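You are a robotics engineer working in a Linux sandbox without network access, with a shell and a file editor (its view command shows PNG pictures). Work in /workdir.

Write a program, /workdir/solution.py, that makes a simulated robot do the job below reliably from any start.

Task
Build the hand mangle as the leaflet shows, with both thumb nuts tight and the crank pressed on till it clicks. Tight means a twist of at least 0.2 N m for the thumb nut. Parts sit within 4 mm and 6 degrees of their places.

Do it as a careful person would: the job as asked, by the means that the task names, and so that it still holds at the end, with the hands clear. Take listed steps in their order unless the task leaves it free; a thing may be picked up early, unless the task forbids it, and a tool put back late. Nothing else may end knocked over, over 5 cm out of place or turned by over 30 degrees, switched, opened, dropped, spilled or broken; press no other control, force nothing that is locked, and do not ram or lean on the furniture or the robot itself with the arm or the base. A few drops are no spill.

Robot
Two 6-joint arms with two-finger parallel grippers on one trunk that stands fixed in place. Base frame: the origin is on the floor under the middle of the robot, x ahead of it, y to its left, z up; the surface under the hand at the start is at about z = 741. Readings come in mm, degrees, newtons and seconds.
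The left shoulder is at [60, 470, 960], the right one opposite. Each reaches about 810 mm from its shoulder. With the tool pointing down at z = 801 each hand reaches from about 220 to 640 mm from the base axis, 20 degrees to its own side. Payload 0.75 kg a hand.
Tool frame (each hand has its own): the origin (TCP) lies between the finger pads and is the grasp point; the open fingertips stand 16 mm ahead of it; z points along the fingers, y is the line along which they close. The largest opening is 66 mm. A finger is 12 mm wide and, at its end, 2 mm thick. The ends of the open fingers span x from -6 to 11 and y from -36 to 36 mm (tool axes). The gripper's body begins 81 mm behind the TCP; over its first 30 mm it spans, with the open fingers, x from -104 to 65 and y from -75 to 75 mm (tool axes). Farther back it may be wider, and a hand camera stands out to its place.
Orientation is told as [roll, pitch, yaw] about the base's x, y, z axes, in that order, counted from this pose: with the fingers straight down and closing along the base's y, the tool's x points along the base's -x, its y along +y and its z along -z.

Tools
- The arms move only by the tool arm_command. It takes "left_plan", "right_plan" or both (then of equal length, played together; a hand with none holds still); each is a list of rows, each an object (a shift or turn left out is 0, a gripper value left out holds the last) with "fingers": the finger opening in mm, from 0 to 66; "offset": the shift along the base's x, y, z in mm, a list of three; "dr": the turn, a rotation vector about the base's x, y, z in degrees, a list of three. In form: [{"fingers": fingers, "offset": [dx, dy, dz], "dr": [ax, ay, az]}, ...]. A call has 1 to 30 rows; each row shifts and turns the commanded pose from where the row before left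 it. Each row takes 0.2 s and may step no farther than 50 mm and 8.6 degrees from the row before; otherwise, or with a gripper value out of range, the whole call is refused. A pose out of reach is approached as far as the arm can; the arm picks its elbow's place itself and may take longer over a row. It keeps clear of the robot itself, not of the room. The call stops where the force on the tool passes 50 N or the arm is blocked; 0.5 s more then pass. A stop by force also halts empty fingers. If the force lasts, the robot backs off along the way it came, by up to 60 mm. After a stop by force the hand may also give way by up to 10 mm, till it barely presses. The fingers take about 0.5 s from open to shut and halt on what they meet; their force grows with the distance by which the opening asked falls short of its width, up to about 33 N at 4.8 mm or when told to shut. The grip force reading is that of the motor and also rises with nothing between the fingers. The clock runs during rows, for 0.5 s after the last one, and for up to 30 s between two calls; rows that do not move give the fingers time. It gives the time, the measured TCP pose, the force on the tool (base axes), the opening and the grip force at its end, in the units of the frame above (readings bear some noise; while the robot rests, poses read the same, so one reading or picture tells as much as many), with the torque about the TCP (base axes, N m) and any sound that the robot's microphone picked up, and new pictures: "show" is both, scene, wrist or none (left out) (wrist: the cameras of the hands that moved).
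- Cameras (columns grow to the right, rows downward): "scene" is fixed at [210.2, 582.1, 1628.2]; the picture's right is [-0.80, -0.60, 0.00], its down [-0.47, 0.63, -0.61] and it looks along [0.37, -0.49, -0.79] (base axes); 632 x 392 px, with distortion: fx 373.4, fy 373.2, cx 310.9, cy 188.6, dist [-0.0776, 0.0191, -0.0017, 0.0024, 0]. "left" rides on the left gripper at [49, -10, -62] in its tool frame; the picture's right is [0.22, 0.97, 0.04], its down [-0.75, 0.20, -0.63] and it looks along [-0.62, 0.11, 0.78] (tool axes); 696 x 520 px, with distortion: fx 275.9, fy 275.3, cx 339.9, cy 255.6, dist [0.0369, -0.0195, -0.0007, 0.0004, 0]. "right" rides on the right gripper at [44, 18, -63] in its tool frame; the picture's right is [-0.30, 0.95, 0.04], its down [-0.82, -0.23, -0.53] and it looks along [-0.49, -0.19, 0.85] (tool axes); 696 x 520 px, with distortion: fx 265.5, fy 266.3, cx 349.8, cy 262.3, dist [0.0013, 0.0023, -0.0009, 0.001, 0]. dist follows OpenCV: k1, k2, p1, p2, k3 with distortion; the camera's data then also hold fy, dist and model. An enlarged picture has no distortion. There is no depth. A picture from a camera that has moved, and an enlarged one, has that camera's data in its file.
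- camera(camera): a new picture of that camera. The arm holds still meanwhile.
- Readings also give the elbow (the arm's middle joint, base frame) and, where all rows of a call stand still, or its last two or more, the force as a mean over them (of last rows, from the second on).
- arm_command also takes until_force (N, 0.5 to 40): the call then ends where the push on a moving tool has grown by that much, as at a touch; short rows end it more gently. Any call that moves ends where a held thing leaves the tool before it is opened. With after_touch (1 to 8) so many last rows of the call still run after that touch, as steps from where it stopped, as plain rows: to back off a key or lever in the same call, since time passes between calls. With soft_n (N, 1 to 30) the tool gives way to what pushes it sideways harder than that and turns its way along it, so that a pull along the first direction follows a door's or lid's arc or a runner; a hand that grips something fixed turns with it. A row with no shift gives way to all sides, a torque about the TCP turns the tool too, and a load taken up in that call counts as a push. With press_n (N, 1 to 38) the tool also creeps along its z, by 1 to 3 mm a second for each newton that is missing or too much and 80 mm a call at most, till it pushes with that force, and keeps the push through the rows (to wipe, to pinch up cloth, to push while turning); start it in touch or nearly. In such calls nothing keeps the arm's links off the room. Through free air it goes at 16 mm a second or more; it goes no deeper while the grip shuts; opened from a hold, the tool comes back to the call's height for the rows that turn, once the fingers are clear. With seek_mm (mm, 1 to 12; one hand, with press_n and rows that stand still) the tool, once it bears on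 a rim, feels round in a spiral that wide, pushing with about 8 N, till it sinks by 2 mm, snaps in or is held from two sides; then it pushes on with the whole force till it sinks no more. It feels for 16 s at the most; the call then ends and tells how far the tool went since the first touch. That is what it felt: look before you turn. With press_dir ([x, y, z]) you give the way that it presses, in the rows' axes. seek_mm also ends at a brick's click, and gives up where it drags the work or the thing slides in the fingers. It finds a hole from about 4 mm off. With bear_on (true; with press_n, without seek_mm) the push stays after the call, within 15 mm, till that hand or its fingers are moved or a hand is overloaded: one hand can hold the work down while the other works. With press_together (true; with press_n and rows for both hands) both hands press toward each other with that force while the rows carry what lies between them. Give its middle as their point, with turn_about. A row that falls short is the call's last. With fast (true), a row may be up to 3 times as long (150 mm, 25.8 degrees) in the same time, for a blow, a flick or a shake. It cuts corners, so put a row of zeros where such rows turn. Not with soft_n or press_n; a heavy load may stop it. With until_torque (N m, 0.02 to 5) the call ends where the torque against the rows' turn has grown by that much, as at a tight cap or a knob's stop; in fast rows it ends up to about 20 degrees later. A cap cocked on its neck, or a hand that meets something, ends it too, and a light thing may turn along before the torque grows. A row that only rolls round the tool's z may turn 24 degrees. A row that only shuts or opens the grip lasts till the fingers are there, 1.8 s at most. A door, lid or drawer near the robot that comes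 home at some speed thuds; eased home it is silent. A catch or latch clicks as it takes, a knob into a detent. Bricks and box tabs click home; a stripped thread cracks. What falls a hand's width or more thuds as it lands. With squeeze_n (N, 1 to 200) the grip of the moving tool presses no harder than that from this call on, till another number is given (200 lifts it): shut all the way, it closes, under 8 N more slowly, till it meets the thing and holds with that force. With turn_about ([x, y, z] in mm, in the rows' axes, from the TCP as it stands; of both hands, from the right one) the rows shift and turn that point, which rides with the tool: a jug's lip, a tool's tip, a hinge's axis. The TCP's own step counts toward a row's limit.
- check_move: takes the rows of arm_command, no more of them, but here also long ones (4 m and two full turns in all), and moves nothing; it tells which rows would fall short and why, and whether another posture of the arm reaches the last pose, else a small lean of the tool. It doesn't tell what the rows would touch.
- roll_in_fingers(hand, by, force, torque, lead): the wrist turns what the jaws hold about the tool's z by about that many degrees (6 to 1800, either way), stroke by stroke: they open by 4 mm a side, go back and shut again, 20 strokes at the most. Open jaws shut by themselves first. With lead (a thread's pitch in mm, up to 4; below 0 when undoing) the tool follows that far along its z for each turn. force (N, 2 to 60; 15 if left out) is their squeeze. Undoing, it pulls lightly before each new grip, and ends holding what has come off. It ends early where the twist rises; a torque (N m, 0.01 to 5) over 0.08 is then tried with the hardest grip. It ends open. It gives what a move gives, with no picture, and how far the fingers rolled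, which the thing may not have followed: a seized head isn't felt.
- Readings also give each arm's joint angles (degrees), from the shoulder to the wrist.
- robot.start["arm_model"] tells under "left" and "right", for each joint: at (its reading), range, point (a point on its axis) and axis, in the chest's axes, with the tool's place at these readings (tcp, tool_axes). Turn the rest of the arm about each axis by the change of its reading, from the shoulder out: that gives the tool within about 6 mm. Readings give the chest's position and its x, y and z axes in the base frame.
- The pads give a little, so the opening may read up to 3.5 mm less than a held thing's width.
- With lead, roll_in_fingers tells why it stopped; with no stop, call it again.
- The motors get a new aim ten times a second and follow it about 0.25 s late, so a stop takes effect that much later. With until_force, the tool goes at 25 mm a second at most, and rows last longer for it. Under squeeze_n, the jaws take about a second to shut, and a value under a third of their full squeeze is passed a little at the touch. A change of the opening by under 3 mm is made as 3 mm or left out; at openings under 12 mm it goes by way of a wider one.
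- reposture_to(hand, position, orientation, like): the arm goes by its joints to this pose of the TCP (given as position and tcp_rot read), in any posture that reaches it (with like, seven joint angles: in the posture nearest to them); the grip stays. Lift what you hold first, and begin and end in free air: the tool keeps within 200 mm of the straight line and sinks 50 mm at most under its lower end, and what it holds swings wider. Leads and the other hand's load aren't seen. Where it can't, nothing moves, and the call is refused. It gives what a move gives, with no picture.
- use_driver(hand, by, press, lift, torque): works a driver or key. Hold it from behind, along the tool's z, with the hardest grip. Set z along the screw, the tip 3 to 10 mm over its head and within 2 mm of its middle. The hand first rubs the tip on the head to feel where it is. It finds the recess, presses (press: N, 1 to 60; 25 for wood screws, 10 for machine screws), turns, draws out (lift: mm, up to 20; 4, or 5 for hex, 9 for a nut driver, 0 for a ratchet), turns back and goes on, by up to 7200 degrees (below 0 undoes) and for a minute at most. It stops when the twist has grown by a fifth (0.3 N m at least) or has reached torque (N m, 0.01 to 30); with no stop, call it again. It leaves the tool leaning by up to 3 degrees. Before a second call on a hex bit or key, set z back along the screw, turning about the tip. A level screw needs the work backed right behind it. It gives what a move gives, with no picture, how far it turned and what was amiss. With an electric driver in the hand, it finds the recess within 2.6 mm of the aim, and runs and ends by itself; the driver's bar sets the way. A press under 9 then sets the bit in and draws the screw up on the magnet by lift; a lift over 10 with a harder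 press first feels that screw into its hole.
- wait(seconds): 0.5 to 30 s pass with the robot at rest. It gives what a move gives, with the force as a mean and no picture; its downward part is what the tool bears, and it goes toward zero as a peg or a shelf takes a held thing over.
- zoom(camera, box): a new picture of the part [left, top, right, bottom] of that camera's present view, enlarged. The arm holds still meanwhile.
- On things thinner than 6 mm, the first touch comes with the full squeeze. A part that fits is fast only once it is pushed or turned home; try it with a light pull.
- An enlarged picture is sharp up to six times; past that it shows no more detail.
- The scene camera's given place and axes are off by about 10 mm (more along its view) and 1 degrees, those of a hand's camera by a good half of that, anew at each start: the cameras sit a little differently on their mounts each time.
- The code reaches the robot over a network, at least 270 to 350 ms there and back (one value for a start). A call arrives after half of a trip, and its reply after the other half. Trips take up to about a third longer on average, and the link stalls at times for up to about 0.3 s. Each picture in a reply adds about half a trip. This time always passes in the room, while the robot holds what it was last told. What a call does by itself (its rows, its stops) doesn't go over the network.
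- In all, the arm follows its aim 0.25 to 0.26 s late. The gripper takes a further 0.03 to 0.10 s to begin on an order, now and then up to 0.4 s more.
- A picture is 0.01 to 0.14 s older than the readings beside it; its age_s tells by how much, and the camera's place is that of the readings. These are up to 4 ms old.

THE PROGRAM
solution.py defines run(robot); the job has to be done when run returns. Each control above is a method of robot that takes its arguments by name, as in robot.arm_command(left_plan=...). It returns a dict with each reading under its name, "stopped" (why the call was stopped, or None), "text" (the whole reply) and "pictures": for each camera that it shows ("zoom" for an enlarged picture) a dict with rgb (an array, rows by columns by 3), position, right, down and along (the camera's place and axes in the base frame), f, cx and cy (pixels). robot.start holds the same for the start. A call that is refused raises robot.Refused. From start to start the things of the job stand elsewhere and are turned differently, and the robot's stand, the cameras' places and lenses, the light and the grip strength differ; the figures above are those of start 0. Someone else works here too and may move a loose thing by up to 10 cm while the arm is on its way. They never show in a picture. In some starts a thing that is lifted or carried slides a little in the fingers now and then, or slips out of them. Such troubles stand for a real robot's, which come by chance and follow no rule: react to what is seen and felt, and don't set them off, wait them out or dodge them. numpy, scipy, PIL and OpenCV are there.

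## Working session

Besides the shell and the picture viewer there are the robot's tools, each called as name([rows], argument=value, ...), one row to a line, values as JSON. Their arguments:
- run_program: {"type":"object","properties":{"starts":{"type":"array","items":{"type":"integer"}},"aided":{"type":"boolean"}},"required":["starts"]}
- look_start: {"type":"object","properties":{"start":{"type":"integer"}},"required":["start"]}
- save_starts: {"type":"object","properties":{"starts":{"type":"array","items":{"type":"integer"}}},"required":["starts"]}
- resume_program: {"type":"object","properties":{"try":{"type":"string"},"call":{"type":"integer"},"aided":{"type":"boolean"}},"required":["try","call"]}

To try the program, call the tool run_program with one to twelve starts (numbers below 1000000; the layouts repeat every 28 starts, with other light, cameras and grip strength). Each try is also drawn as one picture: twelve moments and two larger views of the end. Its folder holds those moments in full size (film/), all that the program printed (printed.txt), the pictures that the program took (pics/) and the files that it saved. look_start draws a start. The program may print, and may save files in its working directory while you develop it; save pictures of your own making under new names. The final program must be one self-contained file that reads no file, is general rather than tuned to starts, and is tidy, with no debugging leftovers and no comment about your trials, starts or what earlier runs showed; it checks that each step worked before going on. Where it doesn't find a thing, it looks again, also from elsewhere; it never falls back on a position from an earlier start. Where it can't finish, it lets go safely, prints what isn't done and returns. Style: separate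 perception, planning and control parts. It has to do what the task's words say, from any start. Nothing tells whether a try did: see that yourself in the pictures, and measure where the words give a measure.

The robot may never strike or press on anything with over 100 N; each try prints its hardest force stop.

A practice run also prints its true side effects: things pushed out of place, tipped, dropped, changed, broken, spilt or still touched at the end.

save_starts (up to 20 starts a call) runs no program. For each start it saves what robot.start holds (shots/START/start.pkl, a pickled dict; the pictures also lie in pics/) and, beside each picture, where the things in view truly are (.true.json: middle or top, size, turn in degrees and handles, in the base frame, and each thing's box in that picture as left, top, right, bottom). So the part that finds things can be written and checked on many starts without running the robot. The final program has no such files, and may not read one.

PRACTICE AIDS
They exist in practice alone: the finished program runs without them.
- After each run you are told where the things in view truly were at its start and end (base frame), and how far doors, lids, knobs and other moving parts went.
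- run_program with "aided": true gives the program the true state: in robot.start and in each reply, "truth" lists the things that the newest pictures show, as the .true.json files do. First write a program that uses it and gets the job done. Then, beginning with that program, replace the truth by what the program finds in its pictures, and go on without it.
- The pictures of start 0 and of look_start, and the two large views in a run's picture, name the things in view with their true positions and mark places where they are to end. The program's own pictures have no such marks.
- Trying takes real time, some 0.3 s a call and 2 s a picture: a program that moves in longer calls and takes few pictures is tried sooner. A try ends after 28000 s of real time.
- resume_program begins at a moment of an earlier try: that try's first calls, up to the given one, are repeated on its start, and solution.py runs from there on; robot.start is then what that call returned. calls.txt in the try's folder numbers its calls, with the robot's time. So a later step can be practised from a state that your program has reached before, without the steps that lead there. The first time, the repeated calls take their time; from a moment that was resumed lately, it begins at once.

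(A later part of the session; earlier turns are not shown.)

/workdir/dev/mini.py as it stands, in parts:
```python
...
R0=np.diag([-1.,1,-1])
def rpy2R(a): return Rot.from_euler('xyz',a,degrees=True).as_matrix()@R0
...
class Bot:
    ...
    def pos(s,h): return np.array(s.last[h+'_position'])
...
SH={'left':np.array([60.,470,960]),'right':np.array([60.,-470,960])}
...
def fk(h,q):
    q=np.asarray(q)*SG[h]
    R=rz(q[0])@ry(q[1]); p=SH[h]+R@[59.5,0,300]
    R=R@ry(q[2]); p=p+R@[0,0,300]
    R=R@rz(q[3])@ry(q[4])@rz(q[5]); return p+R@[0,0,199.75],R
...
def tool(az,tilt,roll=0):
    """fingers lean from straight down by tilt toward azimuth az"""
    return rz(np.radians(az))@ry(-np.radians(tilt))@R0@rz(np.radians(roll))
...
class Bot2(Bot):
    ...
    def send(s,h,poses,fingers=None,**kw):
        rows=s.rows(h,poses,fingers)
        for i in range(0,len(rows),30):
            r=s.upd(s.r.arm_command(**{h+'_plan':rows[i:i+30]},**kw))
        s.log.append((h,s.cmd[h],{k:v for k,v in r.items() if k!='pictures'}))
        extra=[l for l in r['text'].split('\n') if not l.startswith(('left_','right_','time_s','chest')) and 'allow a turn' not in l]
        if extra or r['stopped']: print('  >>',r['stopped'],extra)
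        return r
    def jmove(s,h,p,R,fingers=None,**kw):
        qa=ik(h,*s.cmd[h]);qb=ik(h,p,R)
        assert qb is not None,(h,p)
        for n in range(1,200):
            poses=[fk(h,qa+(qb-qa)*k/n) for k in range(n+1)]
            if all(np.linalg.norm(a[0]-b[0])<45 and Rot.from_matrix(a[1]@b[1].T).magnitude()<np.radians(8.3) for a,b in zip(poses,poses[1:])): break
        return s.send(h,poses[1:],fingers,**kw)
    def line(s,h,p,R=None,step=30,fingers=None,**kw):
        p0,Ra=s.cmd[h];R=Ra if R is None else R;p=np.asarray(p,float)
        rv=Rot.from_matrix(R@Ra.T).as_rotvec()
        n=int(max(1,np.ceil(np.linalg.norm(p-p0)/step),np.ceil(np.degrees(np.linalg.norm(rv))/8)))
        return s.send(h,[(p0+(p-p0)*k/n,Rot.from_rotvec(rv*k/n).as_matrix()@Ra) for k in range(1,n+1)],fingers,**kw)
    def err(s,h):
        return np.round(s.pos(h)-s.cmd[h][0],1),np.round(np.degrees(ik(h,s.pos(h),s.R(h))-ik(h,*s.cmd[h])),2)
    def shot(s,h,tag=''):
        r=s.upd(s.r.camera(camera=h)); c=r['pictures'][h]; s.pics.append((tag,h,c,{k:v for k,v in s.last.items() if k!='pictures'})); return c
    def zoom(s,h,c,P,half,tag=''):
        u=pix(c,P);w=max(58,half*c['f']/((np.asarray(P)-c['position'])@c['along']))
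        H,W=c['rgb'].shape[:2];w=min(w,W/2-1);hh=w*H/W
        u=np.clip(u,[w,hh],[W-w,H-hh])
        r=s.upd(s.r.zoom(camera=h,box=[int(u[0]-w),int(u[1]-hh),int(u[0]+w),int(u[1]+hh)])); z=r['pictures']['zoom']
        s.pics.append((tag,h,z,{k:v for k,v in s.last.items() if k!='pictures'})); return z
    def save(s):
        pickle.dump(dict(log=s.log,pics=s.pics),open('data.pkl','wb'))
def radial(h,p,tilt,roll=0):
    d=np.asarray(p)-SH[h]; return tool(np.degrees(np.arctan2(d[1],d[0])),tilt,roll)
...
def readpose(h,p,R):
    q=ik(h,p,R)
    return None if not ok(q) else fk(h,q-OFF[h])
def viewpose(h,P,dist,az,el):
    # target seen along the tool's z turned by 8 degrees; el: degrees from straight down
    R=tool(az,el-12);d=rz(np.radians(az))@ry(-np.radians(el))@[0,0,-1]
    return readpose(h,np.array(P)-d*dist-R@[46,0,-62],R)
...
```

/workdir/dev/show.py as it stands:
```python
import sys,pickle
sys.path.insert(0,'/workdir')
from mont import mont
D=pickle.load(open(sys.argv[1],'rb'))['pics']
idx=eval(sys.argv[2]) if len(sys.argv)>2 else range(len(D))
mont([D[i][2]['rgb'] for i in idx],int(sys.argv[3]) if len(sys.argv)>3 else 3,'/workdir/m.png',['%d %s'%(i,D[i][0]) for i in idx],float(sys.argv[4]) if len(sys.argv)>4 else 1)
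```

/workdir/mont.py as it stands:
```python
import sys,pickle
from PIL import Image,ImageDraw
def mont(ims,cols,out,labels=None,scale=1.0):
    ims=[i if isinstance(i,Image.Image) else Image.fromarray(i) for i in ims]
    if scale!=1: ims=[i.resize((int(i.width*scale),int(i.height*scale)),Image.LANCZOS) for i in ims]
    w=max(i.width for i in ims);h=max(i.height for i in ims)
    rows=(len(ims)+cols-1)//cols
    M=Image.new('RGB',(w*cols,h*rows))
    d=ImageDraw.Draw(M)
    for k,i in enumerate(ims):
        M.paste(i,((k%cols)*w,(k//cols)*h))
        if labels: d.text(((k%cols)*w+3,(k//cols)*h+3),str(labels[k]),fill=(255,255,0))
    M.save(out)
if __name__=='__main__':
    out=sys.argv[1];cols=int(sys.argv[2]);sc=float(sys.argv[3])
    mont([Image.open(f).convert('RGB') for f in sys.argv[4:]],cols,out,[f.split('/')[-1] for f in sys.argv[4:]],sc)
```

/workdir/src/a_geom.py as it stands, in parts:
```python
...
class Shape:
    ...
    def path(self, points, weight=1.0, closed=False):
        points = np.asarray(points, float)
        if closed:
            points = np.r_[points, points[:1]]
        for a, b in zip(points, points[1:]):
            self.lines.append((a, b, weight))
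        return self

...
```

View /workdir/m.png

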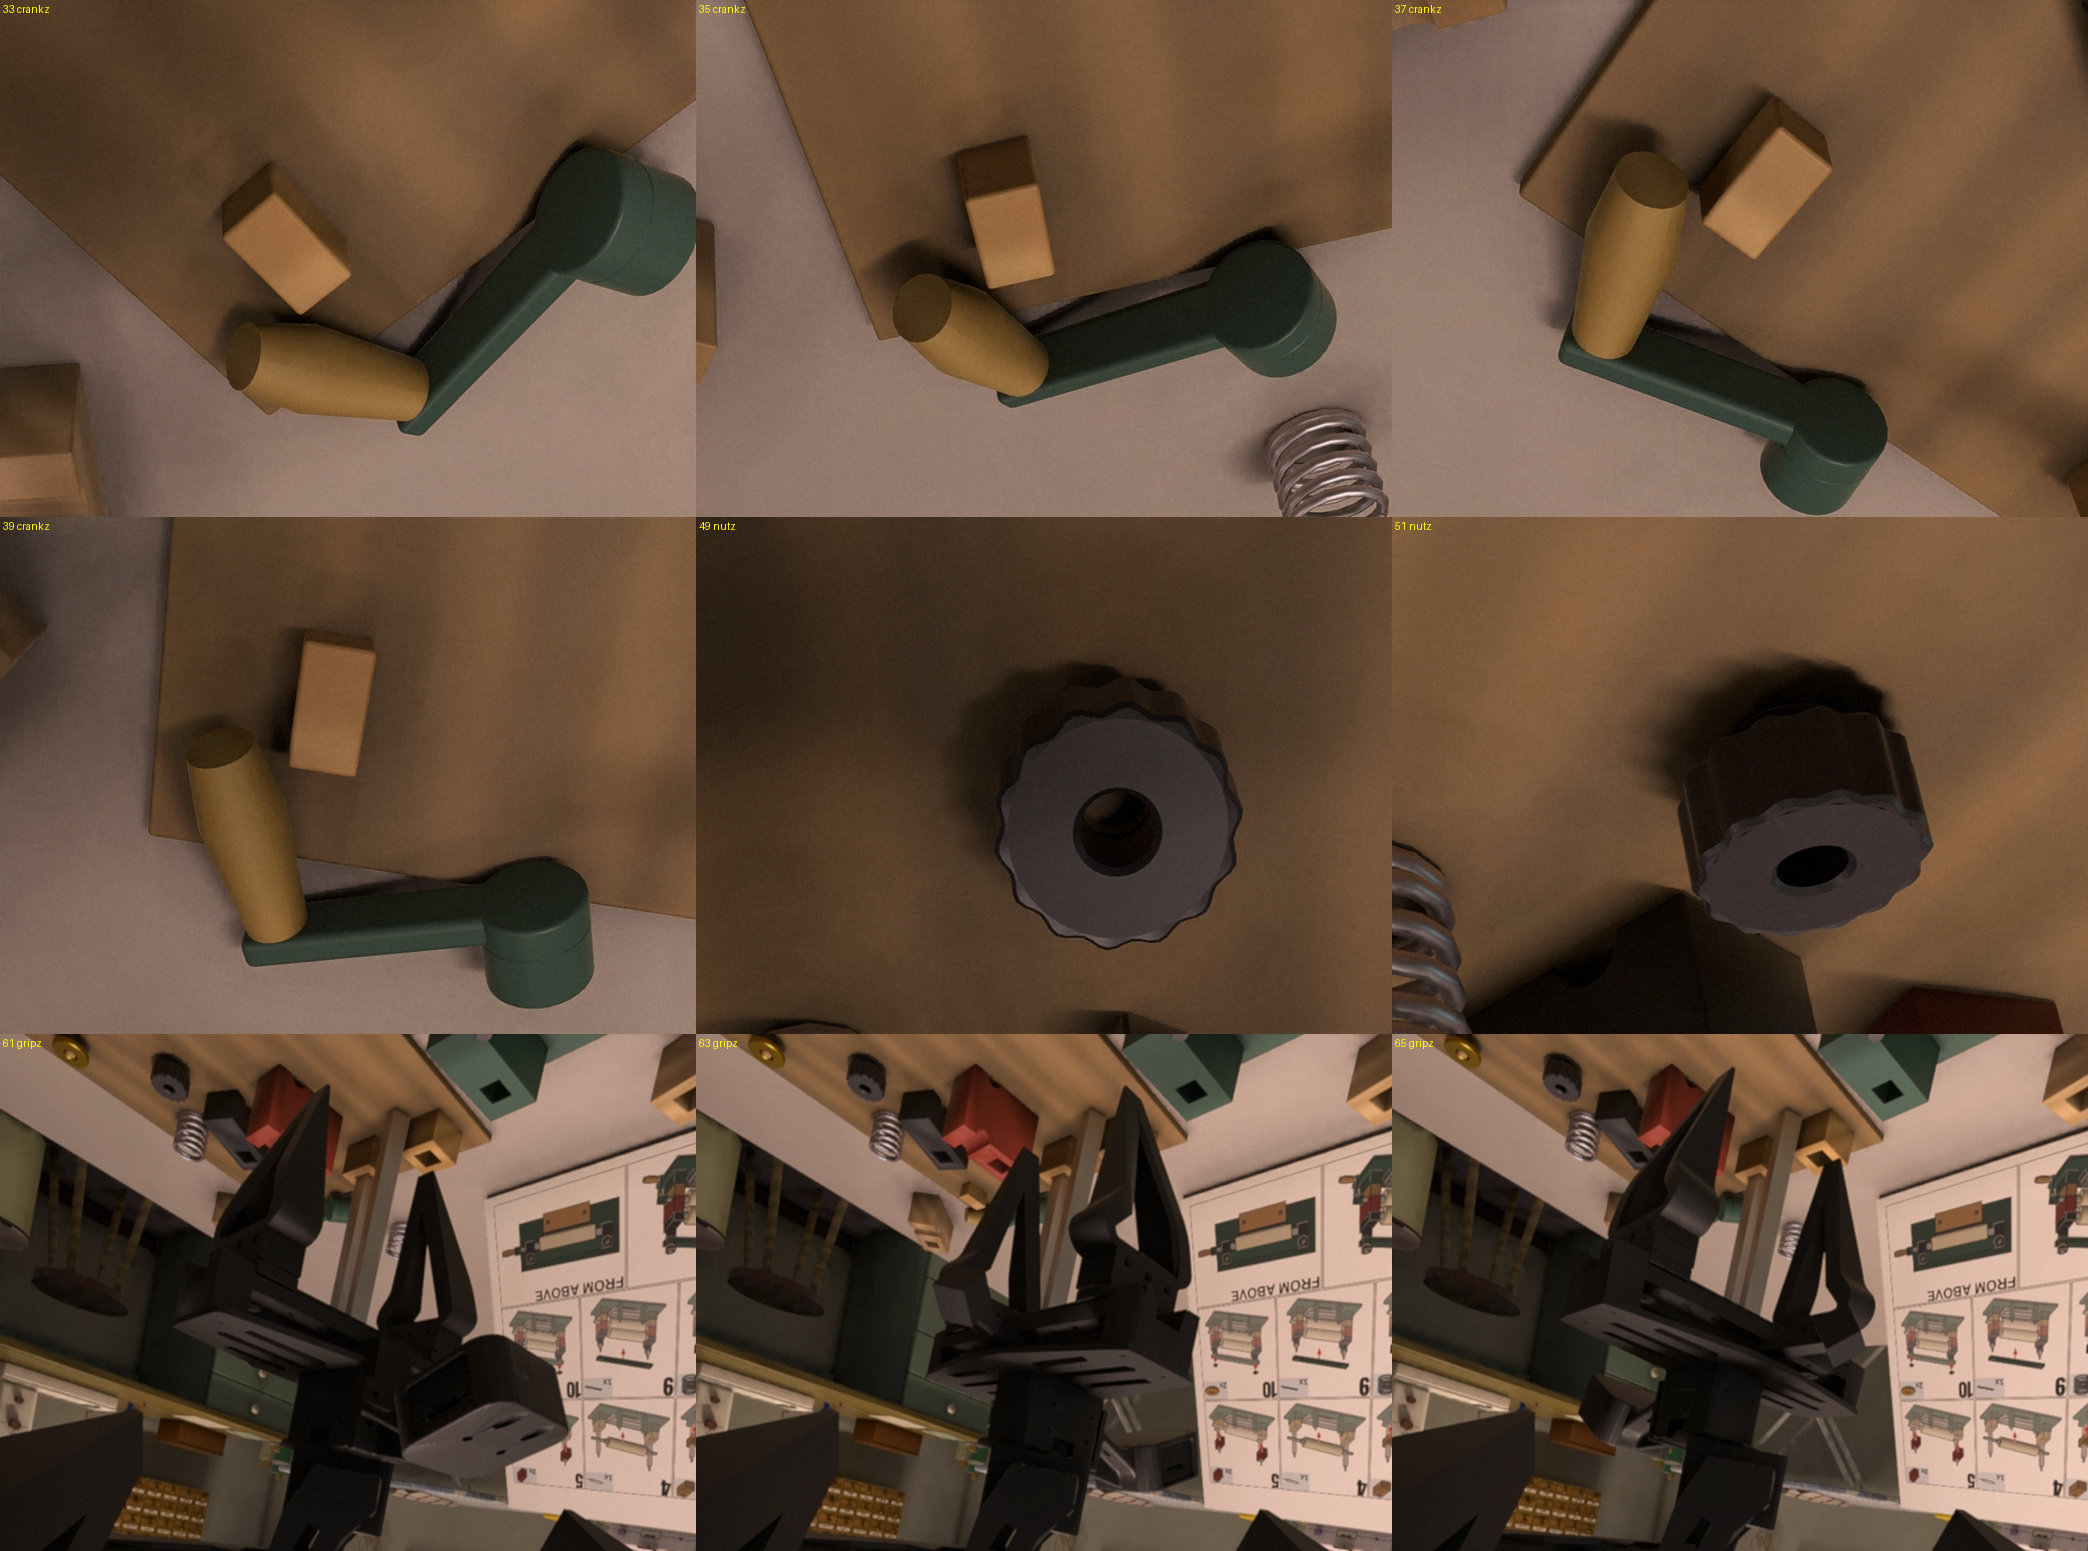

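```bash
cd /workdir && cat >> dev/mini.py <<'EOF'
def gotrue(b,h,p,R,joint=False,fix=1,**kw):
    p,R=readpose(h,np.array(p,float),R)
    if joint: r=b.jmove(h,p,R,**kw)
    else:
        e=b.cmd[h][0]-b.pos(h)
        r=b.line(h,p+[0,0,e[2]],R,**kw)
    for k in range(fix):
        r=b.line(h,b.cmd[h][0]+p-b.pos(h),R@b.R(h).T@b.cmd[h][1])
    print('true',h,np.round(b.pos(h)-p,1),r[h+'_ft_force'],r[h+'_gripper_width'],r[h+'_grasp_force'],r['time_s'])
    return r
def grip(b,h,w,n=1,**kw):
    r=b.send(h,[b.cmd[h]]*n,w,**kw);print('grip',h,w,r[h+'_gripper_width'],r[h+'_grasp_force'],r[h+'_ft_force'],r['time_s']);return r
def truth(b,name):
    for t in b.last.get('truth',[]):
        if name in t['name']: print(t)
EOF
cat > /tmp/run.py <<'EOF'
def run(robot):
    np.set_printoptions(suppress=True,linewidth=160)
    b=Bot2(robot)
    for hh in SH: b.cmd[hh]=(b.pos(hh),R0)
    print(robot.start['truth'][:2] if isinstance(robot.start['truth'],list) else robot.start['truth'])
    b.jmove('left',[330,330,1050],radial('left',[330,330,1050],0))
    h='right'
    R=tool(101,0)
    gotrue(b,h,(408,-46,860),R,True);b.shot(h,'above')
    gotrue(b,h,(408,-46,800),R);b.shot(h,'near')
    gotrue(b,h,(408,-46,768),R);b.shot(h,'at')
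    grip(b,h,0);b.shot(h,'shut')
    gotrue(b,h,(408,-46,860),R);b.shot(h,'lift')
    gotrue(b,h,(330,-130,860),R)
    r=gotrue(b,h,(330,-130,775),R)
    r=b.line(h,b.cmd[h][0]-[0,0,30],until_force=4);print(r['text'])
    grip(b,h,66)
    b.cmd[h]=(b.pos(h)+[0,0,5],b.cmd[h][1])
    b.line(h,b.cmd[h][0]+[0,0,130]);b.shot(h,'put')
    R=tool(0,25)
    gotrue(b,h,(450,-68,860),R,True);b.shot(h,'pillar')
    gotrue(b,h,(475,-68,800),R);b.shot(h,'pillar')
    grip(b,h,0);b.shot(h,'pillar')
    for k in range(9):
        r=b.line(h,b.cmd[h][0]+[-10,0,0]);print(b.err(h),r[h+'_position'],r[h+'_ft_force'],r[h+'_torque'],r[h+'_gripper_width'])
    b.shot(h,'dragged');b.shot('scene')
    for k in range(4):
        r=b.line(h,b.cmd[h][0]+[0,0,8]);print(b.err(h),r[h+'_position'],r[h+'_ft_force'],r[h+'_torque'],r[h+'_gripper_width'])
    b.shot(h,'lifted')
    b.line(h,b.cmd[h][0]+[0,0,-32],step=5)
    grip(b,h,66)
    b.line(h,b.cmd[h][0]+[0,0,130]);b.shot(h,'end')
    b.save()
EOF
cat dev/mini.py /tmp/run.py > solution.py
```

```text
(no output)
```

run_program(starts=[0], aided=true)

```text
start 0: the program ran to its end; ended at 72 s after 51 calls; force stops 3, the hardest at 70 N; side effects: none; picture: runs/010_start0/film.png
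truly, at the start (base frame, mm): mangle base middle [527.0, -15.0, 790.0], turned -92.0 degrees; drip pan middle [584.0, 199.0, 757.0], turned 171.0 degrees; feed shelf middle [369.0, 180.0, 754.0], turned -90.0 degrees; top bar middle [519.0, 277.0, 754.0], turned 171.0 degrees; long axle roller middle [535.0, 425.0, 769.0], turned 81.0 degrees; short axle roller middle [521.0, 352.0, 769.0], turned 81.0 degrees; square post middle [570.0, -244.0, 845.0], turned -164.0 degrees; beech bearing middle [633.0, -38.0, 758.0], turned -167.0 degrees; red bearing middle [515.0, -298.0, 770.0], turned -92.0 degrees; black bearing middle [499.0, -362.0, 759.0], turned -118.0 degrees; pressure spring middle [474.0, -404.0, 761.0], turned 17.0 degrees; thick washer middle [379.0, -339.0, 757.0], turned 88.0 degrees; square post middle [589.0, -294.0, 845.0], turned 2.0 degrees; beech bearing middle [580.0, -515.0, 758.0], turned -135.0 degrees; red bearing middle [408.0, -46.0, 764.0], turned 11.0 degrees; black bearing middle [323.0, -13.0, 753.0], turned -53.0 degrees
truly, at the end (base frame, mm): mangle base middle [427.0, -36.0, 790.0], turned -98.0 degrees; drip pan middle [584.0, 199.0, 757.0], turned 171.0 degrees; feed shelf middle [366.0, 181.0, 754.0], turned -97.0 degrees; top bar middle [519.0, 277.0, 754.0], turned 171.0 degrees; long axle roller middle [535.0, 425.0, 769.0], turned 81.0 degrees; short axle roller middle [521.0, 352.0, 769.0], turned 81.0 degrees; square post middle [567.0, -249.0, 845.0], turned -163.0 degrees; beech bearing middle [633.0, -38.0, 758.0], turned -167.0 degrees; red bearing middle [512.0, -303.0, 770.0], turned -91.0 degrees; black bearing middle [498.0, -367.0, 759.0], turned -117.0 degrees; pressure spring middle [474.0, -410.0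, 761.0], turned 18.0 degrees; thick washer middle [377.0, -345.0, 757.0], turned 89.0 degrees; square post middle [587.0, -298.0, 845.0], turned 3.0 degrees; beech bearing middle [580.0, -515.0, 758.0], turned -135.0 degrees; red bearing middle [345.0, -46.0, 764.0], turned -8.0 degrees; black bearing middle [317.0, -8.0, 753.0], turned -43.0 degrees
2.8] [0.04, -0.11, -0.05] 13.0
  >> None ['stops so far: 3, the hardest at 70 N']
(array([ 27.9,   3.8, -19.2]), array([  1.69,   7.37,  -8.76, -14.06,   6.06,  27.25])) [451.1, -68.3, 794.5] [14.1, 15.7, -2.3] [0.0, -0.1, -0.12] 13.0
  >> None ['stops so far: 3, the hardest at 70 N']
(array([ 31.6,   0.6, -18.9]), array([  1.17,   7.4 ,  -8.8 , -14.04,   6.41,  27.3 ])) [444.8, -71.5, 794.8] [14.5, 15.7, -3.4] [-0.01, -0.06, -0.11] 13.0
  >> None ['stops so far: 3, the hardest at 70 N']
(array([ 34.2,  -3.1, -18.8]), array([  0.71,   7.26,  -8.48, -14.08,   6.61,  27.5 ])) [437.4, -75.2, 794.9] [14.6, 13.4, -3.6] [-0.12, -0.16, -0.17] 13.0
  >> None ['stops so far: 3, the hardest at 70 N']
(array([ 37.4,  -6.2, -18.9]), array([  0.23,   7.26,  -8.34, -14.19,   6.81,  27.43])) [430.6, -78.3, 794.8] [15.8, 13.2, -3.0] [-0.03, -0.11, -0.17] 12.9
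  >> None ['stops so far: 3, the hardest at 70 N']
(array([ 40. ,  -8.7, -18.9]), array([ -0.29,   7.22,  -8.24, -13.73,   6.98,  26.98])) [423.2, -80.8, 794.8] [15.2, 11.6, -3.7] [0.07, -0.18, -0.08] 12.9
  >> None ['stops so far: 3, the hardest at 70 N']
(array([ 42.2, -10.7, -18.9]), array([ -0.66,   7.23,  -8.18, -13.6 ,   7.27,  26.7 ])) [415.4, -82.8, 794.8] [14.6, 11.0, -4.7] [0.03, -0.07, -0.14] 13.0
  >> None ['stops so far: 3, the hardest at 70 N']
(array([ 44.2, -12.5, -18.6]), array([ -1.02,   7.18,  -8.07, -13.41,   7.51,  26.46])) [407.4, -84.6, 795.1] [14.8, 10.8, -2.6] [-0.03, -0.17, -0.2] 12.9
  >> None ['stops so far: 3, the hardest at 70 N']
(array([ 38.2, -12.4, -26.6]), array([ -0.51,   7.85,  -7.55, -13.19,   7.12,  26.65])) [401.4, -84.5, 795.1] [15.0, 11.0, -8.1] [0.19, -0.22, -0.1] 12.9
  >> None ['stops so far: 3, the hardest at 70 N']
(array([ 32. , -11.7, -34.4]), array([  0.06,   8.62,  -7.33, -12.77,   7.09,  26.59])) [395.2, -83.8, 795.3] [12.9, 11.7, -12.2] [0.14, -0.27, -0.13] 12.9
  >> None ['stops so far: 3, the hardest at 70 N']
(array([ 28.8, -12.1, -42.6]), array([  0.32,   9.44,  -7.  , -12.77,   6.59,  26.67])) [392.0, -84.2, 795.1] [13.0, 13.6, -15.2] [0.45, -0.29, -0.02] 12.8
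  >> None ['stops so far: 3, the hardest at 70 N']
(array([ 24. , -12.9, -50.5]), array([  0.7 ,  10.22,  -6.73, -12.39,   6.63,  26.63])) [387.2, -85.0, 795.2] [11.9, 13.4, -20.4] [0.45, -0.34, -0.03] 12.8
  >> None ['stops so far: 3, the hardest at 70 N']
  >> None ['stops so far: 3, the hardest at 70 N']
grip right 66 65.7 0.1 [-1.3, -1.6, -1.8] 69.0
  >> None ['stops so far: 3, the hardest at 70 N']
```

```bash
cd /workdir && head -c 7000 runs/010_start0/printed.txt; python3 dev/show.py runs/010_start0/data.pkl "range(13)" 4 .7
```

```text
[{'name': 'mangle base', 'centre': [527.0, -15.0, 790.0], 'size': [300.0, 130.0, 97.0], 'yaw': -92.0, 'tilt': 0, 'foot_top_z': [741.0, 838.0]}, {'name': 'drip pan', 'centre': [584.0, 199.0, 757.0], 'size': [150.0, 56.0, 20.0], 'yaw': 171.0, 'tilt': 0, 'foot_top_z': [747.0, 767.0]}]
true right [ 0.7 -0.5 -0.5] [-5.3, -6.0, -0.3] 66.0 0.0 7.0
  >> stopped in row 2 (right hand): the force on the tool passed its limit at 60 N (the readings are from after the stop); the commanded pose is now the measured one ['stops so far: 1, the hardest at 60 N', 'stopped in row 2 (right hand): the force on the tool passed its limit at 60 N (the readings are from after the stop); the commanded pose is now the measured one']
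true right [ 1.9  3.7 36.7] [0.2, 2.3, 7.0] 65.1 0.1 10.1
  >> stopped in row 3 (right hand): the force on the tool passed its limit at 70 N (the readings are from after the stop); the commanded pose is now the measured one ['stops so far: 2, the hardest at 70 N', 'stopped in row 3 (right hand): the force on the tool passed its limit at 70 N (the readings are from after the stop); the commanded pose is now the measured one']
  >> stopped in row 3 (right hand): the force on the tool passed its limit at 61 N (the readings are from after the stop); the commanded pose is now the measured one ['stops so far: 3, the hardest at 70 N', 'stopped in row 3 (right hand): the force on the tool passed its limit at 61 N (the readings are from after the stop); the commanded pose is now the measured one']
true right [ 3.8  7.7 68.2] [-1.4, 0.7, 7.5] 60.8 0.1 13.9
  >> None ['stops so far: 3, the hardest at 70 N']
grip right 0 0.0 25.8 [2.3, 2.9, -0.4] 16.0
  >> None ['stops so far: 3, the hardest at 70 N']
  >> None ['stops so far: 3, the hardest at 70 N']
true right [-0.4  2.7 14.6] [-6.4, -8.1, -1.3] 0.0 26.0 19.4
  >> None ['stops so far: 3, the hardest at 70 N']
  >> None ['stops so far: 3, the hardest at 70 N']
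true right [-0.7 -1.3  7.7] [-4.4, -4.0, 0.0] 0.0 26.3 23.1
  >> None ['stops so far: 3, the hardest at 70 N']
  >> None ['stops so far: 3, the hardest at 70 N']
true right [-4.3 -2.6 -4.2] [-4.0, -5.4, 1.9] 0.0 26.3 26.3
  >> stopped in row 1 (right hand): the force on the tool changed by as much as was asked; the commanded pose now lies on the row's line, as far along as the tool got ['stops so far: 3, the hardest at 70 N', "stopped in row 1 (right hand): the force on the tool changed by as much as was asked; the commanded pose now lies on the row's line, as far along as the tool got"]
time_s: 28.4
left_position: [329.1, 327.9, 1054.6]
left_tcp_rot: [-0.2, 1.3, -27.6]
left_ft_force: [1.9, -0.6, 0.6]
left_torque: [0.01, 0.16, 0.0]
left_gripper_width: 66.0
left_grasp_force: 0.1
left_joint angles: [27.7, -9.5, 0.0, 101.7, 0.2, 89.2, 0.1]
left_elbow: [68.0, 466.0, 1265.9]
right_position: [326.1, -131.5, 759.4]
right_tcp_rot: [0.6, -1.6, 100.0]
right_ft_force: [-1.4, 0.2, 5.4]
right_torque: [0.04, -0.05, 0.05]
right_gripper_width: 0.0
right_grasp_force: 25.8
right_joint angles: [51.1, 34.4, 0.0, 101.3, 2.2, 43.7, -50.6]
right_elbow: [197.1, -299.9, 1174.1]
right joints allow a turn about the tool's z of: [220.0, -120.0]
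chest position: [-0.1, 0.0, 960.0]
chest axes: [[1.0, 0.0, 0.0001], [0.0, 1.0, 0.0], [-0.0001, 0.0, 1.0]]
stops so far: 3, the hardest at 70 N
stopped in row 1 (right hand): the force on the tool changed by as much as was asked; the commanded pose now lies on the row's line, as far along as the tool got
  >> None ['stops so far: 3, the hardest at 70 N']
grip right 66 60.6 0.1 [-24.6, -19.2, 29.5] 34.4
  >> None ['stops so far: 3, the hardest at 70 N']
  >> None ['stops so far: 3, the hardest at 70 N']
  >> None ['stops so far: 3, the hardest at 70 N']
true right [  0.3   0.8 -12.2] [6.2, 9.2, -2.8] 65.8 0.1 42.4
  >> None ['stops so far: 3, the hardest at 70 N']
  >> None ['stops so far: 3, the hardest at 70 N']
true right [  3.4  -1.9 -12. ] [11.1, 12.2, -7.5] 66.0 1.0 46.0
  >> None ['stops so far: 3, the hardest at 70 N']
grip right 0 12.7 33.0 [13.6, 19.6, -2.7] 48.2
  >> None ['stops so far: 3, the hardest at 70 N']
(array([ 19.3,  12.9, -19.1]), array([  2.89,   7.36,  -8.96, -13.69,   5.43,  26.81])) [462.5, -59.2, 794.6] [13.0, 16.9, -2.6] [0.12, -0.04, -0.11] 12.9
  >> None ['stops so far: 3, the hardest at 70 N']
(array([ 23.9,   7.8, -19.1]), array([  2.25,   7.32,  -8.77, -13.98,   5.68,  27.14])) [457.1, -64.3, 794.6] [13.7, 16.2, -2.8] [0.04, -0.11, -0.05] 13.0
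  >> None ['stops so far: 3, the hardest at 70 N']
(array([ 27.9,   3.8, -19.2]), array([  1.69,   7.37,  -8.76, -14.06,   6.06,  27.25])) [451.1, -68.3, 794.5] [14.1, 15.7, -2.3] [0.0, -0.1, -0.12] 13.0
  >> None ['stops so far: 3, the hardest at 70 N']
(array([ 31.6,   0.6, -18.9]), array([  1.17,   7.4 ,  -8.8 , -14.04,   6.41,  27.3 ])) [444.8, -71.5, 794.8] [14.5, 15.7, -3.4] [-0.01, -0.06, -0.11] 13.0
  >> None ['stops so far: 3, the hardest at 70 N']
(array([ 34.2,  -3.1, -18.8]), array([  0.71,   7.26,  -8.48, -14.08,   6.61,  27.5 ])) [437.4, -75.2, 794.9] [14.6, 13.4, -3.6] [-0.12, -0.16, -0.17] 13.0
  >> None ['stops so far: 3, the hardest at 70 N']
(array([ 37.4,  -6.2, -18.9]), array([  0.23,   7.26,  -8.34, -14.19,   6.81,  27.43])) [430.6, -78.3, 794.8] [15.8, 13.2, -3.0] [-0.03, -0.11, -0.17] 12.9
  >> None ['stops so far: 3, the hardest at 70 N']
(array([ 40. ,  -8.7, -18.9]), array([ -0.29,   7.22,  -8.24, -13.73,   6.98,  26.98])) [423.2, -80.8, 794.8] [15.2, 11.6, -3.7] [0.07, -0.18, -0.08] 12.9
  >> None ['stops so far: 3, the hardest at 70 N']
(array([ 42.2, -10.7, -18.9]), array([ -0.66,   7.23,  -8.18, -13.6 ,   7.27,  26.7 ])) [415.4, -82.8, 794.8] [14.6, 11.0, -4.7] [0.03, -0.07, -0.14] 13.0
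  >> None ['stops so far: 3, the hardest at 70 N']
(array([ 44.2, -12.5, -18.6]), array([ -1.02,   7.18,  -8.07, -13.41,   7.51,  26.46])) [407.4, -84.6, 795.1] [14.8, 10.8, -2.6] [-0.03, -0.17, -0.2] 12.9
  >> None ['stops so far: 3, the hardest at 70 N']
(array([ 38.2, -12.4, -26.6]), array([ -0.51,   7.85,  -7.55, -13.19,   7.12,  26.65])) [401.4, -84.5, 795.1] [15.0, 11.0, -8.1] [0.19, -0.22, -0.1] 12.9
  >> None ['stops so far: 3, the hardest at 70 N']
(array([ 32. , -11.7, -34.4]), array([  0.06,   8.62,  -7.33, -12.77,   7.09,  26.59])) [395.2, -83.8, 795.3] [12.9, 11.7, -12.2] [0.14, -0.27, -0.13] 12.9
  >> None ['stops so far: 3, the hardest at 70 N']
(array([ 28.8, -12.1, -42.6]), array([  0.32,   9.44,  -7.  , -12.77,   6.59,  26.67])) [392.0, -84.2, 795.1] [13.0, 13.6, -15.2] [0.45, -0.29, -0.02] 12.8
  >> None ['stops so far: 3, the hardest at 70 N']
(array([ 24. , -12.9, -50.5]), array([  0.7 ,  10.22,  -6.73, -12.39,   6.63,  26.63])) [387.2, -85.0, 795.2] [11.9, 13.4, -20.4] [0.45, -0.34, -0.03] 12.8
  >> None ['stops so far: 3, the hardest at 70 N']
  >> None ['stops so far: 3, the hardest at 70 N']
grip right 66 65.7 0.1 [-1.3, -1.6, -1.8] 69.0
  >> None ['stops so far: 3, the hardest at 70 N']
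```

View /workdir/m.png

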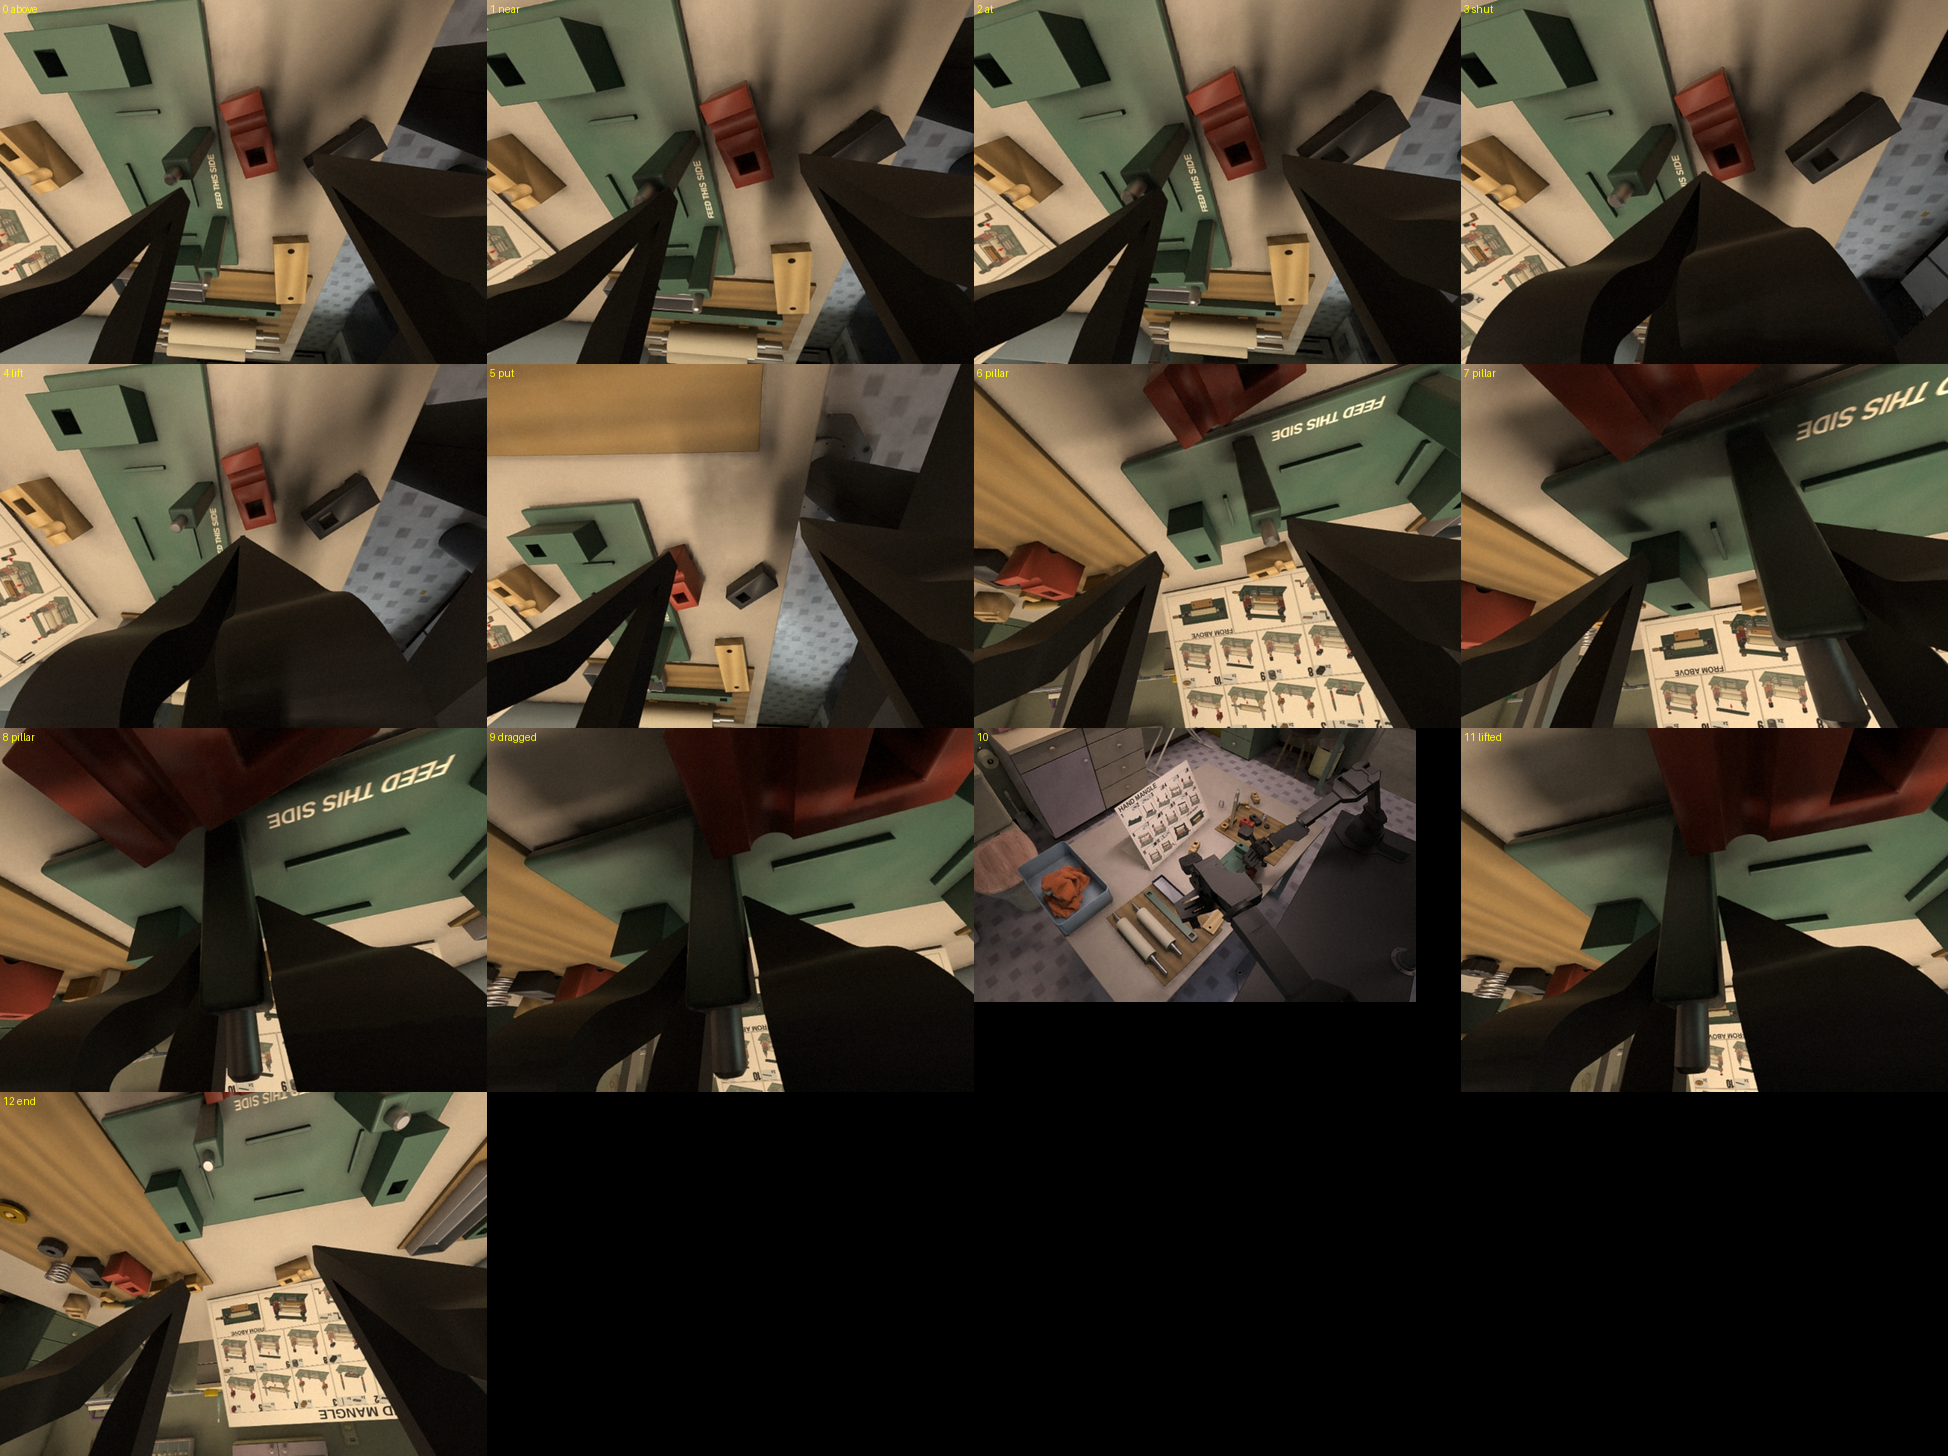

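```bash
cd /workdir && ls runs/010_start0 runs/010_start0/film; cat runs/010_start0/calls.txt | head -30
```

```text
runs/010_start0:
calls.txt
data.pkl
film
film.png
pics
printed.txt
solution.py

runs/010_start0/film:
00_0s.png
01_6s.png
02_18s.png
03_23s.png
04_28s.png
05_34s.png
06_46s.png
07_51s.png
08_57s.png
09_60s.png
10_71s.png
11_72s.png
1 2.4 s arm_command
2 5.9 s arm_command
3 7.0 s arm_command
4 7.3 s camera
5 8.8 s arm_command
6 10.1 s arm_command
7 10.5 s camera
8 12.2 s arm_command
9 13.9 s arm_command
10 14.3 s camera
11 16.0 s arm_command
12 16.4 s camera
13 17.9 s arm_command
14 19.4 s arm_command
15 19.8 s camera
16 21.7 s arm_command
17 23.1 s arm_command
18 24.9 s arm_command
19 26.3 s arm_command
20 28.4 s arm_command
21 34.4 s arm_command
22 36.2 s arm_command
23 36.6 s camera
24 40.9 s arm_command
25 42.4 s arm_command
26 42.8 s camera
27 44.5 s arm_command
28 46.0 s arm_command
29 46.4 s camera
30 48.2 s arm_command
```

View /workdir/runs/010_start0/film.png

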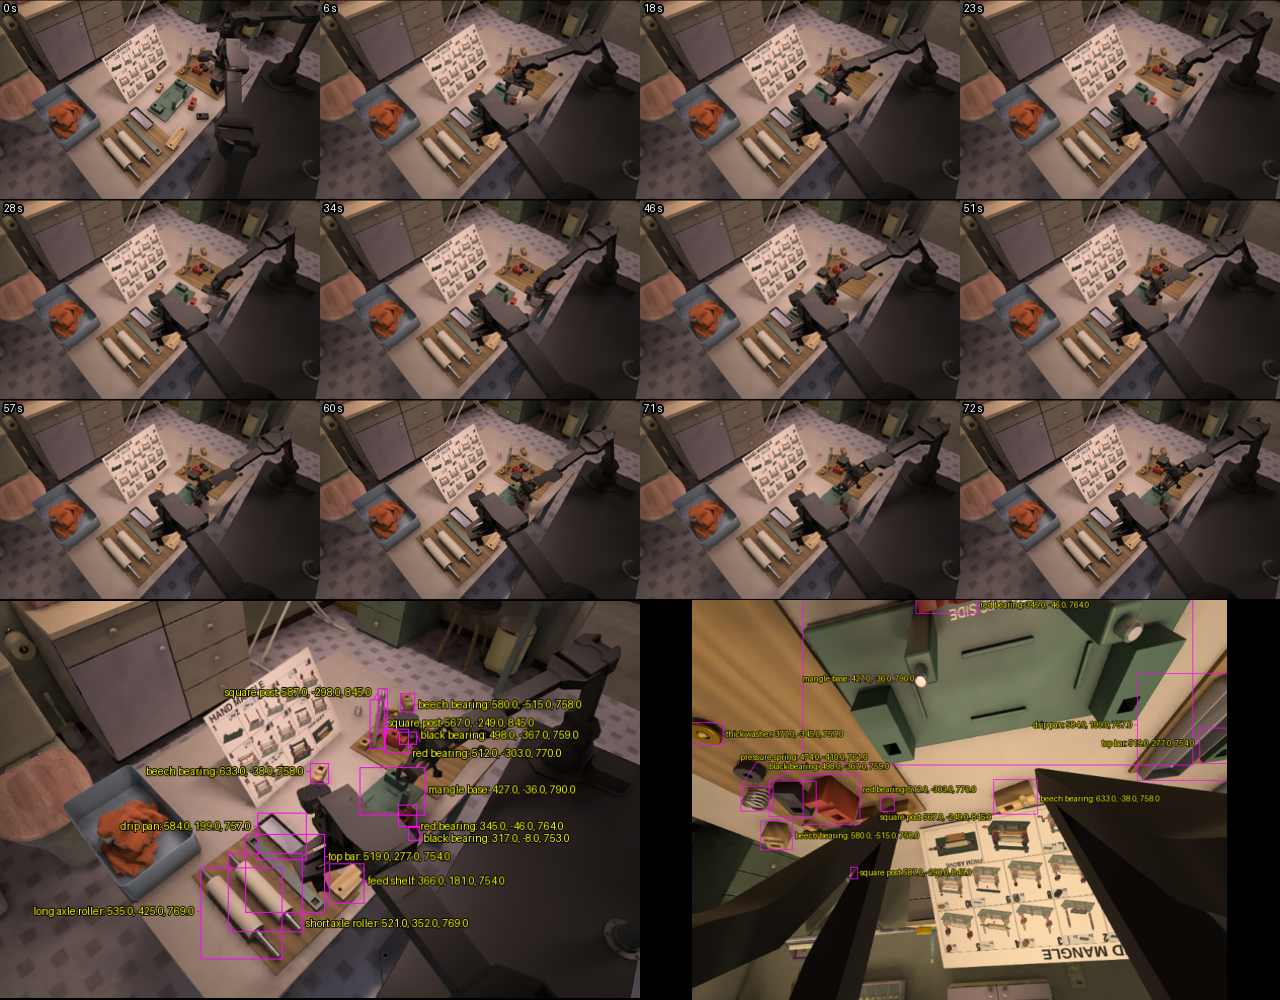

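```bash
cd /workdir && python3 - <<'EOF'
import pickle,numpy as np
for k in (0,1,2,3,7):
    s=pickle.load(open(f'shots/{k}/start.pkl','rb'))
    import sys; sys.path.insert(0,'dev')
    import mini
    for h in('left','right'):
        R=mini.rpy2R(s[h+'_tcp_rot']);c=s['pictures'][h]
        print(k,h,np.round(R.T@(np.array(c['position'])-s[h+'_position']),1),np.round(R.T@c['along'],2),np.round(R.T@c['right'],2),round(c['f']))
print(s.keys()); print(s['arm_model']['right']); print(s['pictures']['scene'].keys())
EOF
cat > /tmp/run.py <<'EOF'
def run(robot):
    np.set_printoptions(suppress=True,linewidth=160)
    b=Bot2(robot)
    for hh in SH: b.cmd[hh]=(b.pos(hh),R0)
    b.jmove('right',[400,-250,1030],tool(20,10))
    b.jmove('left',[330,200,1100],tool(-55,20))
    b.jmove('right',*readpose('right',[430,-60,960],tool(35,75,0)))
    first=True
    for roll,w in ((0,66),(45,66),(90,66),(135,66),(170,66),(170,28),(90,28),(0,28),(-45,28),(-90,28),(-135,28),(-90,66)):
        p,R=fk('right',np.radians([45,-20,105,0,35,roll]))
        b.jmove('right',p,R,w)
        b.send('right',[b.cmd['right']]*2,w)
        P=p-R[:,2]*55
        if first:
            print(p,P)
            for az,el in((-45,70),(-45,60),(-55,70),(-35,70),(-45,50),(-45,80),(-45,40)):
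                v=viewpose('left',P,290,az,el)
                if v is not None: print(az,el);break
            b.jmove('left',*v);first=False
        c=b.shot('left','hand');b.zoom('left',c,P,175,'hand')
    b.save()
EOF
cat dev/mini.py /tmp/run.py > solution.py
python3 - <<'EOF'
import sys; sys.path.insert(0,'/workdir/dev')
from mini import *
p,R=fk('right',np.radians([45,-20,105,0,35,0]));print(p,R)
EOF
```

```text
0 left [ 49.4 -10.7 -60.6] [-0.62  0.11  0.78] [0.22 0.97 0.04] 276
0 right [ 43.4  18.1 -63.6] [-0.49 -0.19  0.85] [-0.3   0.95  0.04] 266
1 left [ 49.8 -10.  -63.1] [-0.52  0.11  0.85] [0.29 0.96 0.05] 280
1 right [ 48.7  10.6 -64.4] [-0.54 -0.21  0.82] [-0.24  0.97  0.09] 257
2 left [ 48.2  -5.9 -61. ] [-0.59  0.14  0.8 ] [ 0.19  0.98 -0.03] 286
2 right [ 52.8  20.6 -67.8] [-0.59 -0.14  0.79] [-0.32  0.94 -0.07] 257
3 left [ 43.6 -17.6 -62.5] [-0.57  0.1   0.82] [0.18 0.98 0.  ] 262
3 right [ 49.2  17.2 -66.4] [-0.54 -0.21  0.81] [-0.33  0.94  0.02] 246
7 left [ 48.9 -15.3 -63.6] [-0.6  0.1  0.8] [0.23 0.97 0.05] 294
7 right [ 48.6  12.4 -63. ] [-0.52 -0.12  0.85] [-0.33  0.94 -0.07] 252
dict_keys(['stopped', 'text', 'time_s', 'left_position', 'left_tcp_rot', 'left_ft_force', 'left_torque', 'left_gripper_width', 'left_grasp_force', 'left_joint angles', 'left_elbow', 'right_position', 'right_tcp_rot', 'right_ft_force', 'right_torque', 'right_gripper_width', 'right_grasp_force', 'right_joint angles', 'right_elbow', 'chest position', 'chest axes', 'pictures', 'arm_model'])
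{'at': [50.51, 8.2, 0.0, 81.5, 0.02, 91.17, 50.21], 'range': [[-175.0, 175.0], [-104.0, 70.0], [0.0, 0.0], [2.0, 178.0], [-175.0, 175.0], [-105.0, 126.0], [-175.0, 175.0]], 'point': [[60.0, -470.0, -48.1], [60.0, -470.0, 0.0], [60.0, -470.0, 0.0], [124.7, -391.5, 288.4], [251.9, -237.1, 289.4], [315.5, -160.0, 290.0], [314.4, -161.2, 185.2]], 'axis': [[0.0, 0.0, 1.0], [-0.7718, 0.6359, 0.0], [0.0, 0.0, 0.0], [-0.7718, 0.6359, 0.0], [0.6359, 0.7717, 0.0051], [-0.7718, 0.6359, 0.0003], [-0.01, -0.0116, -0.9999]], 'slides': [False, False, False, False, False, False, False], 'tcp': [313.6, -162.3, 90.2], 'tool_axes': [[-0.9999, -0.0044, 0.0092], [-0.0045, 0.9999, -0.0116], [-0.0092, -0.0116, -0.9999]]}
dict_keys(['position', 'right', 'down', 'along', 'f', 'cx', 'cy', 'fy', 'dist', 'model', 'age_s', 'rgb'])
[ 360.62832311 -169.37167689 1188.52970759] [[-0.35355339 -0.70710678  0.61237244]
 [-0.35355339  0.70710678  0.61237244]
 [-0.8660254   0.         -0.5       ]]
```

```bash
cd /workdir && cat > /tmp/run.py <<'EOF'
def run(robot):
    np.set_printoptions(suppress=True,linewidth=160)
    b=Bot2(robot)
    for hh in SH: b.cmd[hh]=(b.pos(hh),R0)
    b.jmove('right',[400,-250,1030],tool(20,10))
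    b.jmove('left',[330,230,1100],tool(-55,20))
    first=True
    for roll,w in ((0,66),(45,66),(90,66),(135,66),(170,66),(170,28),(90,28),(0,28),(-45,28),(-90,28),(-135,28),(-90,66)):
        p,R=fk('right',np.radians([50,5,112,0,25,roll]))
        b.jmove('right',p,R,w)
        b.send('right',[b.cmd['right']]*2,w)
        P=p-R[:,2]*65
        if first:
            print(p,P)
            for az,el in((-45,55),(-45,60),(-55,70),(-35,70),(-45,50),(-45,80),(-45,40)):
                v=viewpose('left',P,310,az,el)
                if v is not None: print(az,el);break
            b.jmove('left',*v);first=False
        c=b.shot('left','hand');b.zoom('left',c,P,185,'hand')
    b.save()
EOF
cat dev/mini.py /tmp/run.py > solution.py
python3 - <<'EOF'
import sys; sys.path.insert(0,'/workdir/dev')
from mini import *
p,R=fk('right',np.radians([50,5,112,0,25,0]));print(p,R)
EOF
```

```text
[ 365.77448008 -105.59216484  960.07034478] [[-0.50652355 -0.76604444  0.39573957]
 [-0.60365126  0.64278761  0.47162405]
 [-0.61566148  0.         -0.78801075]]
```

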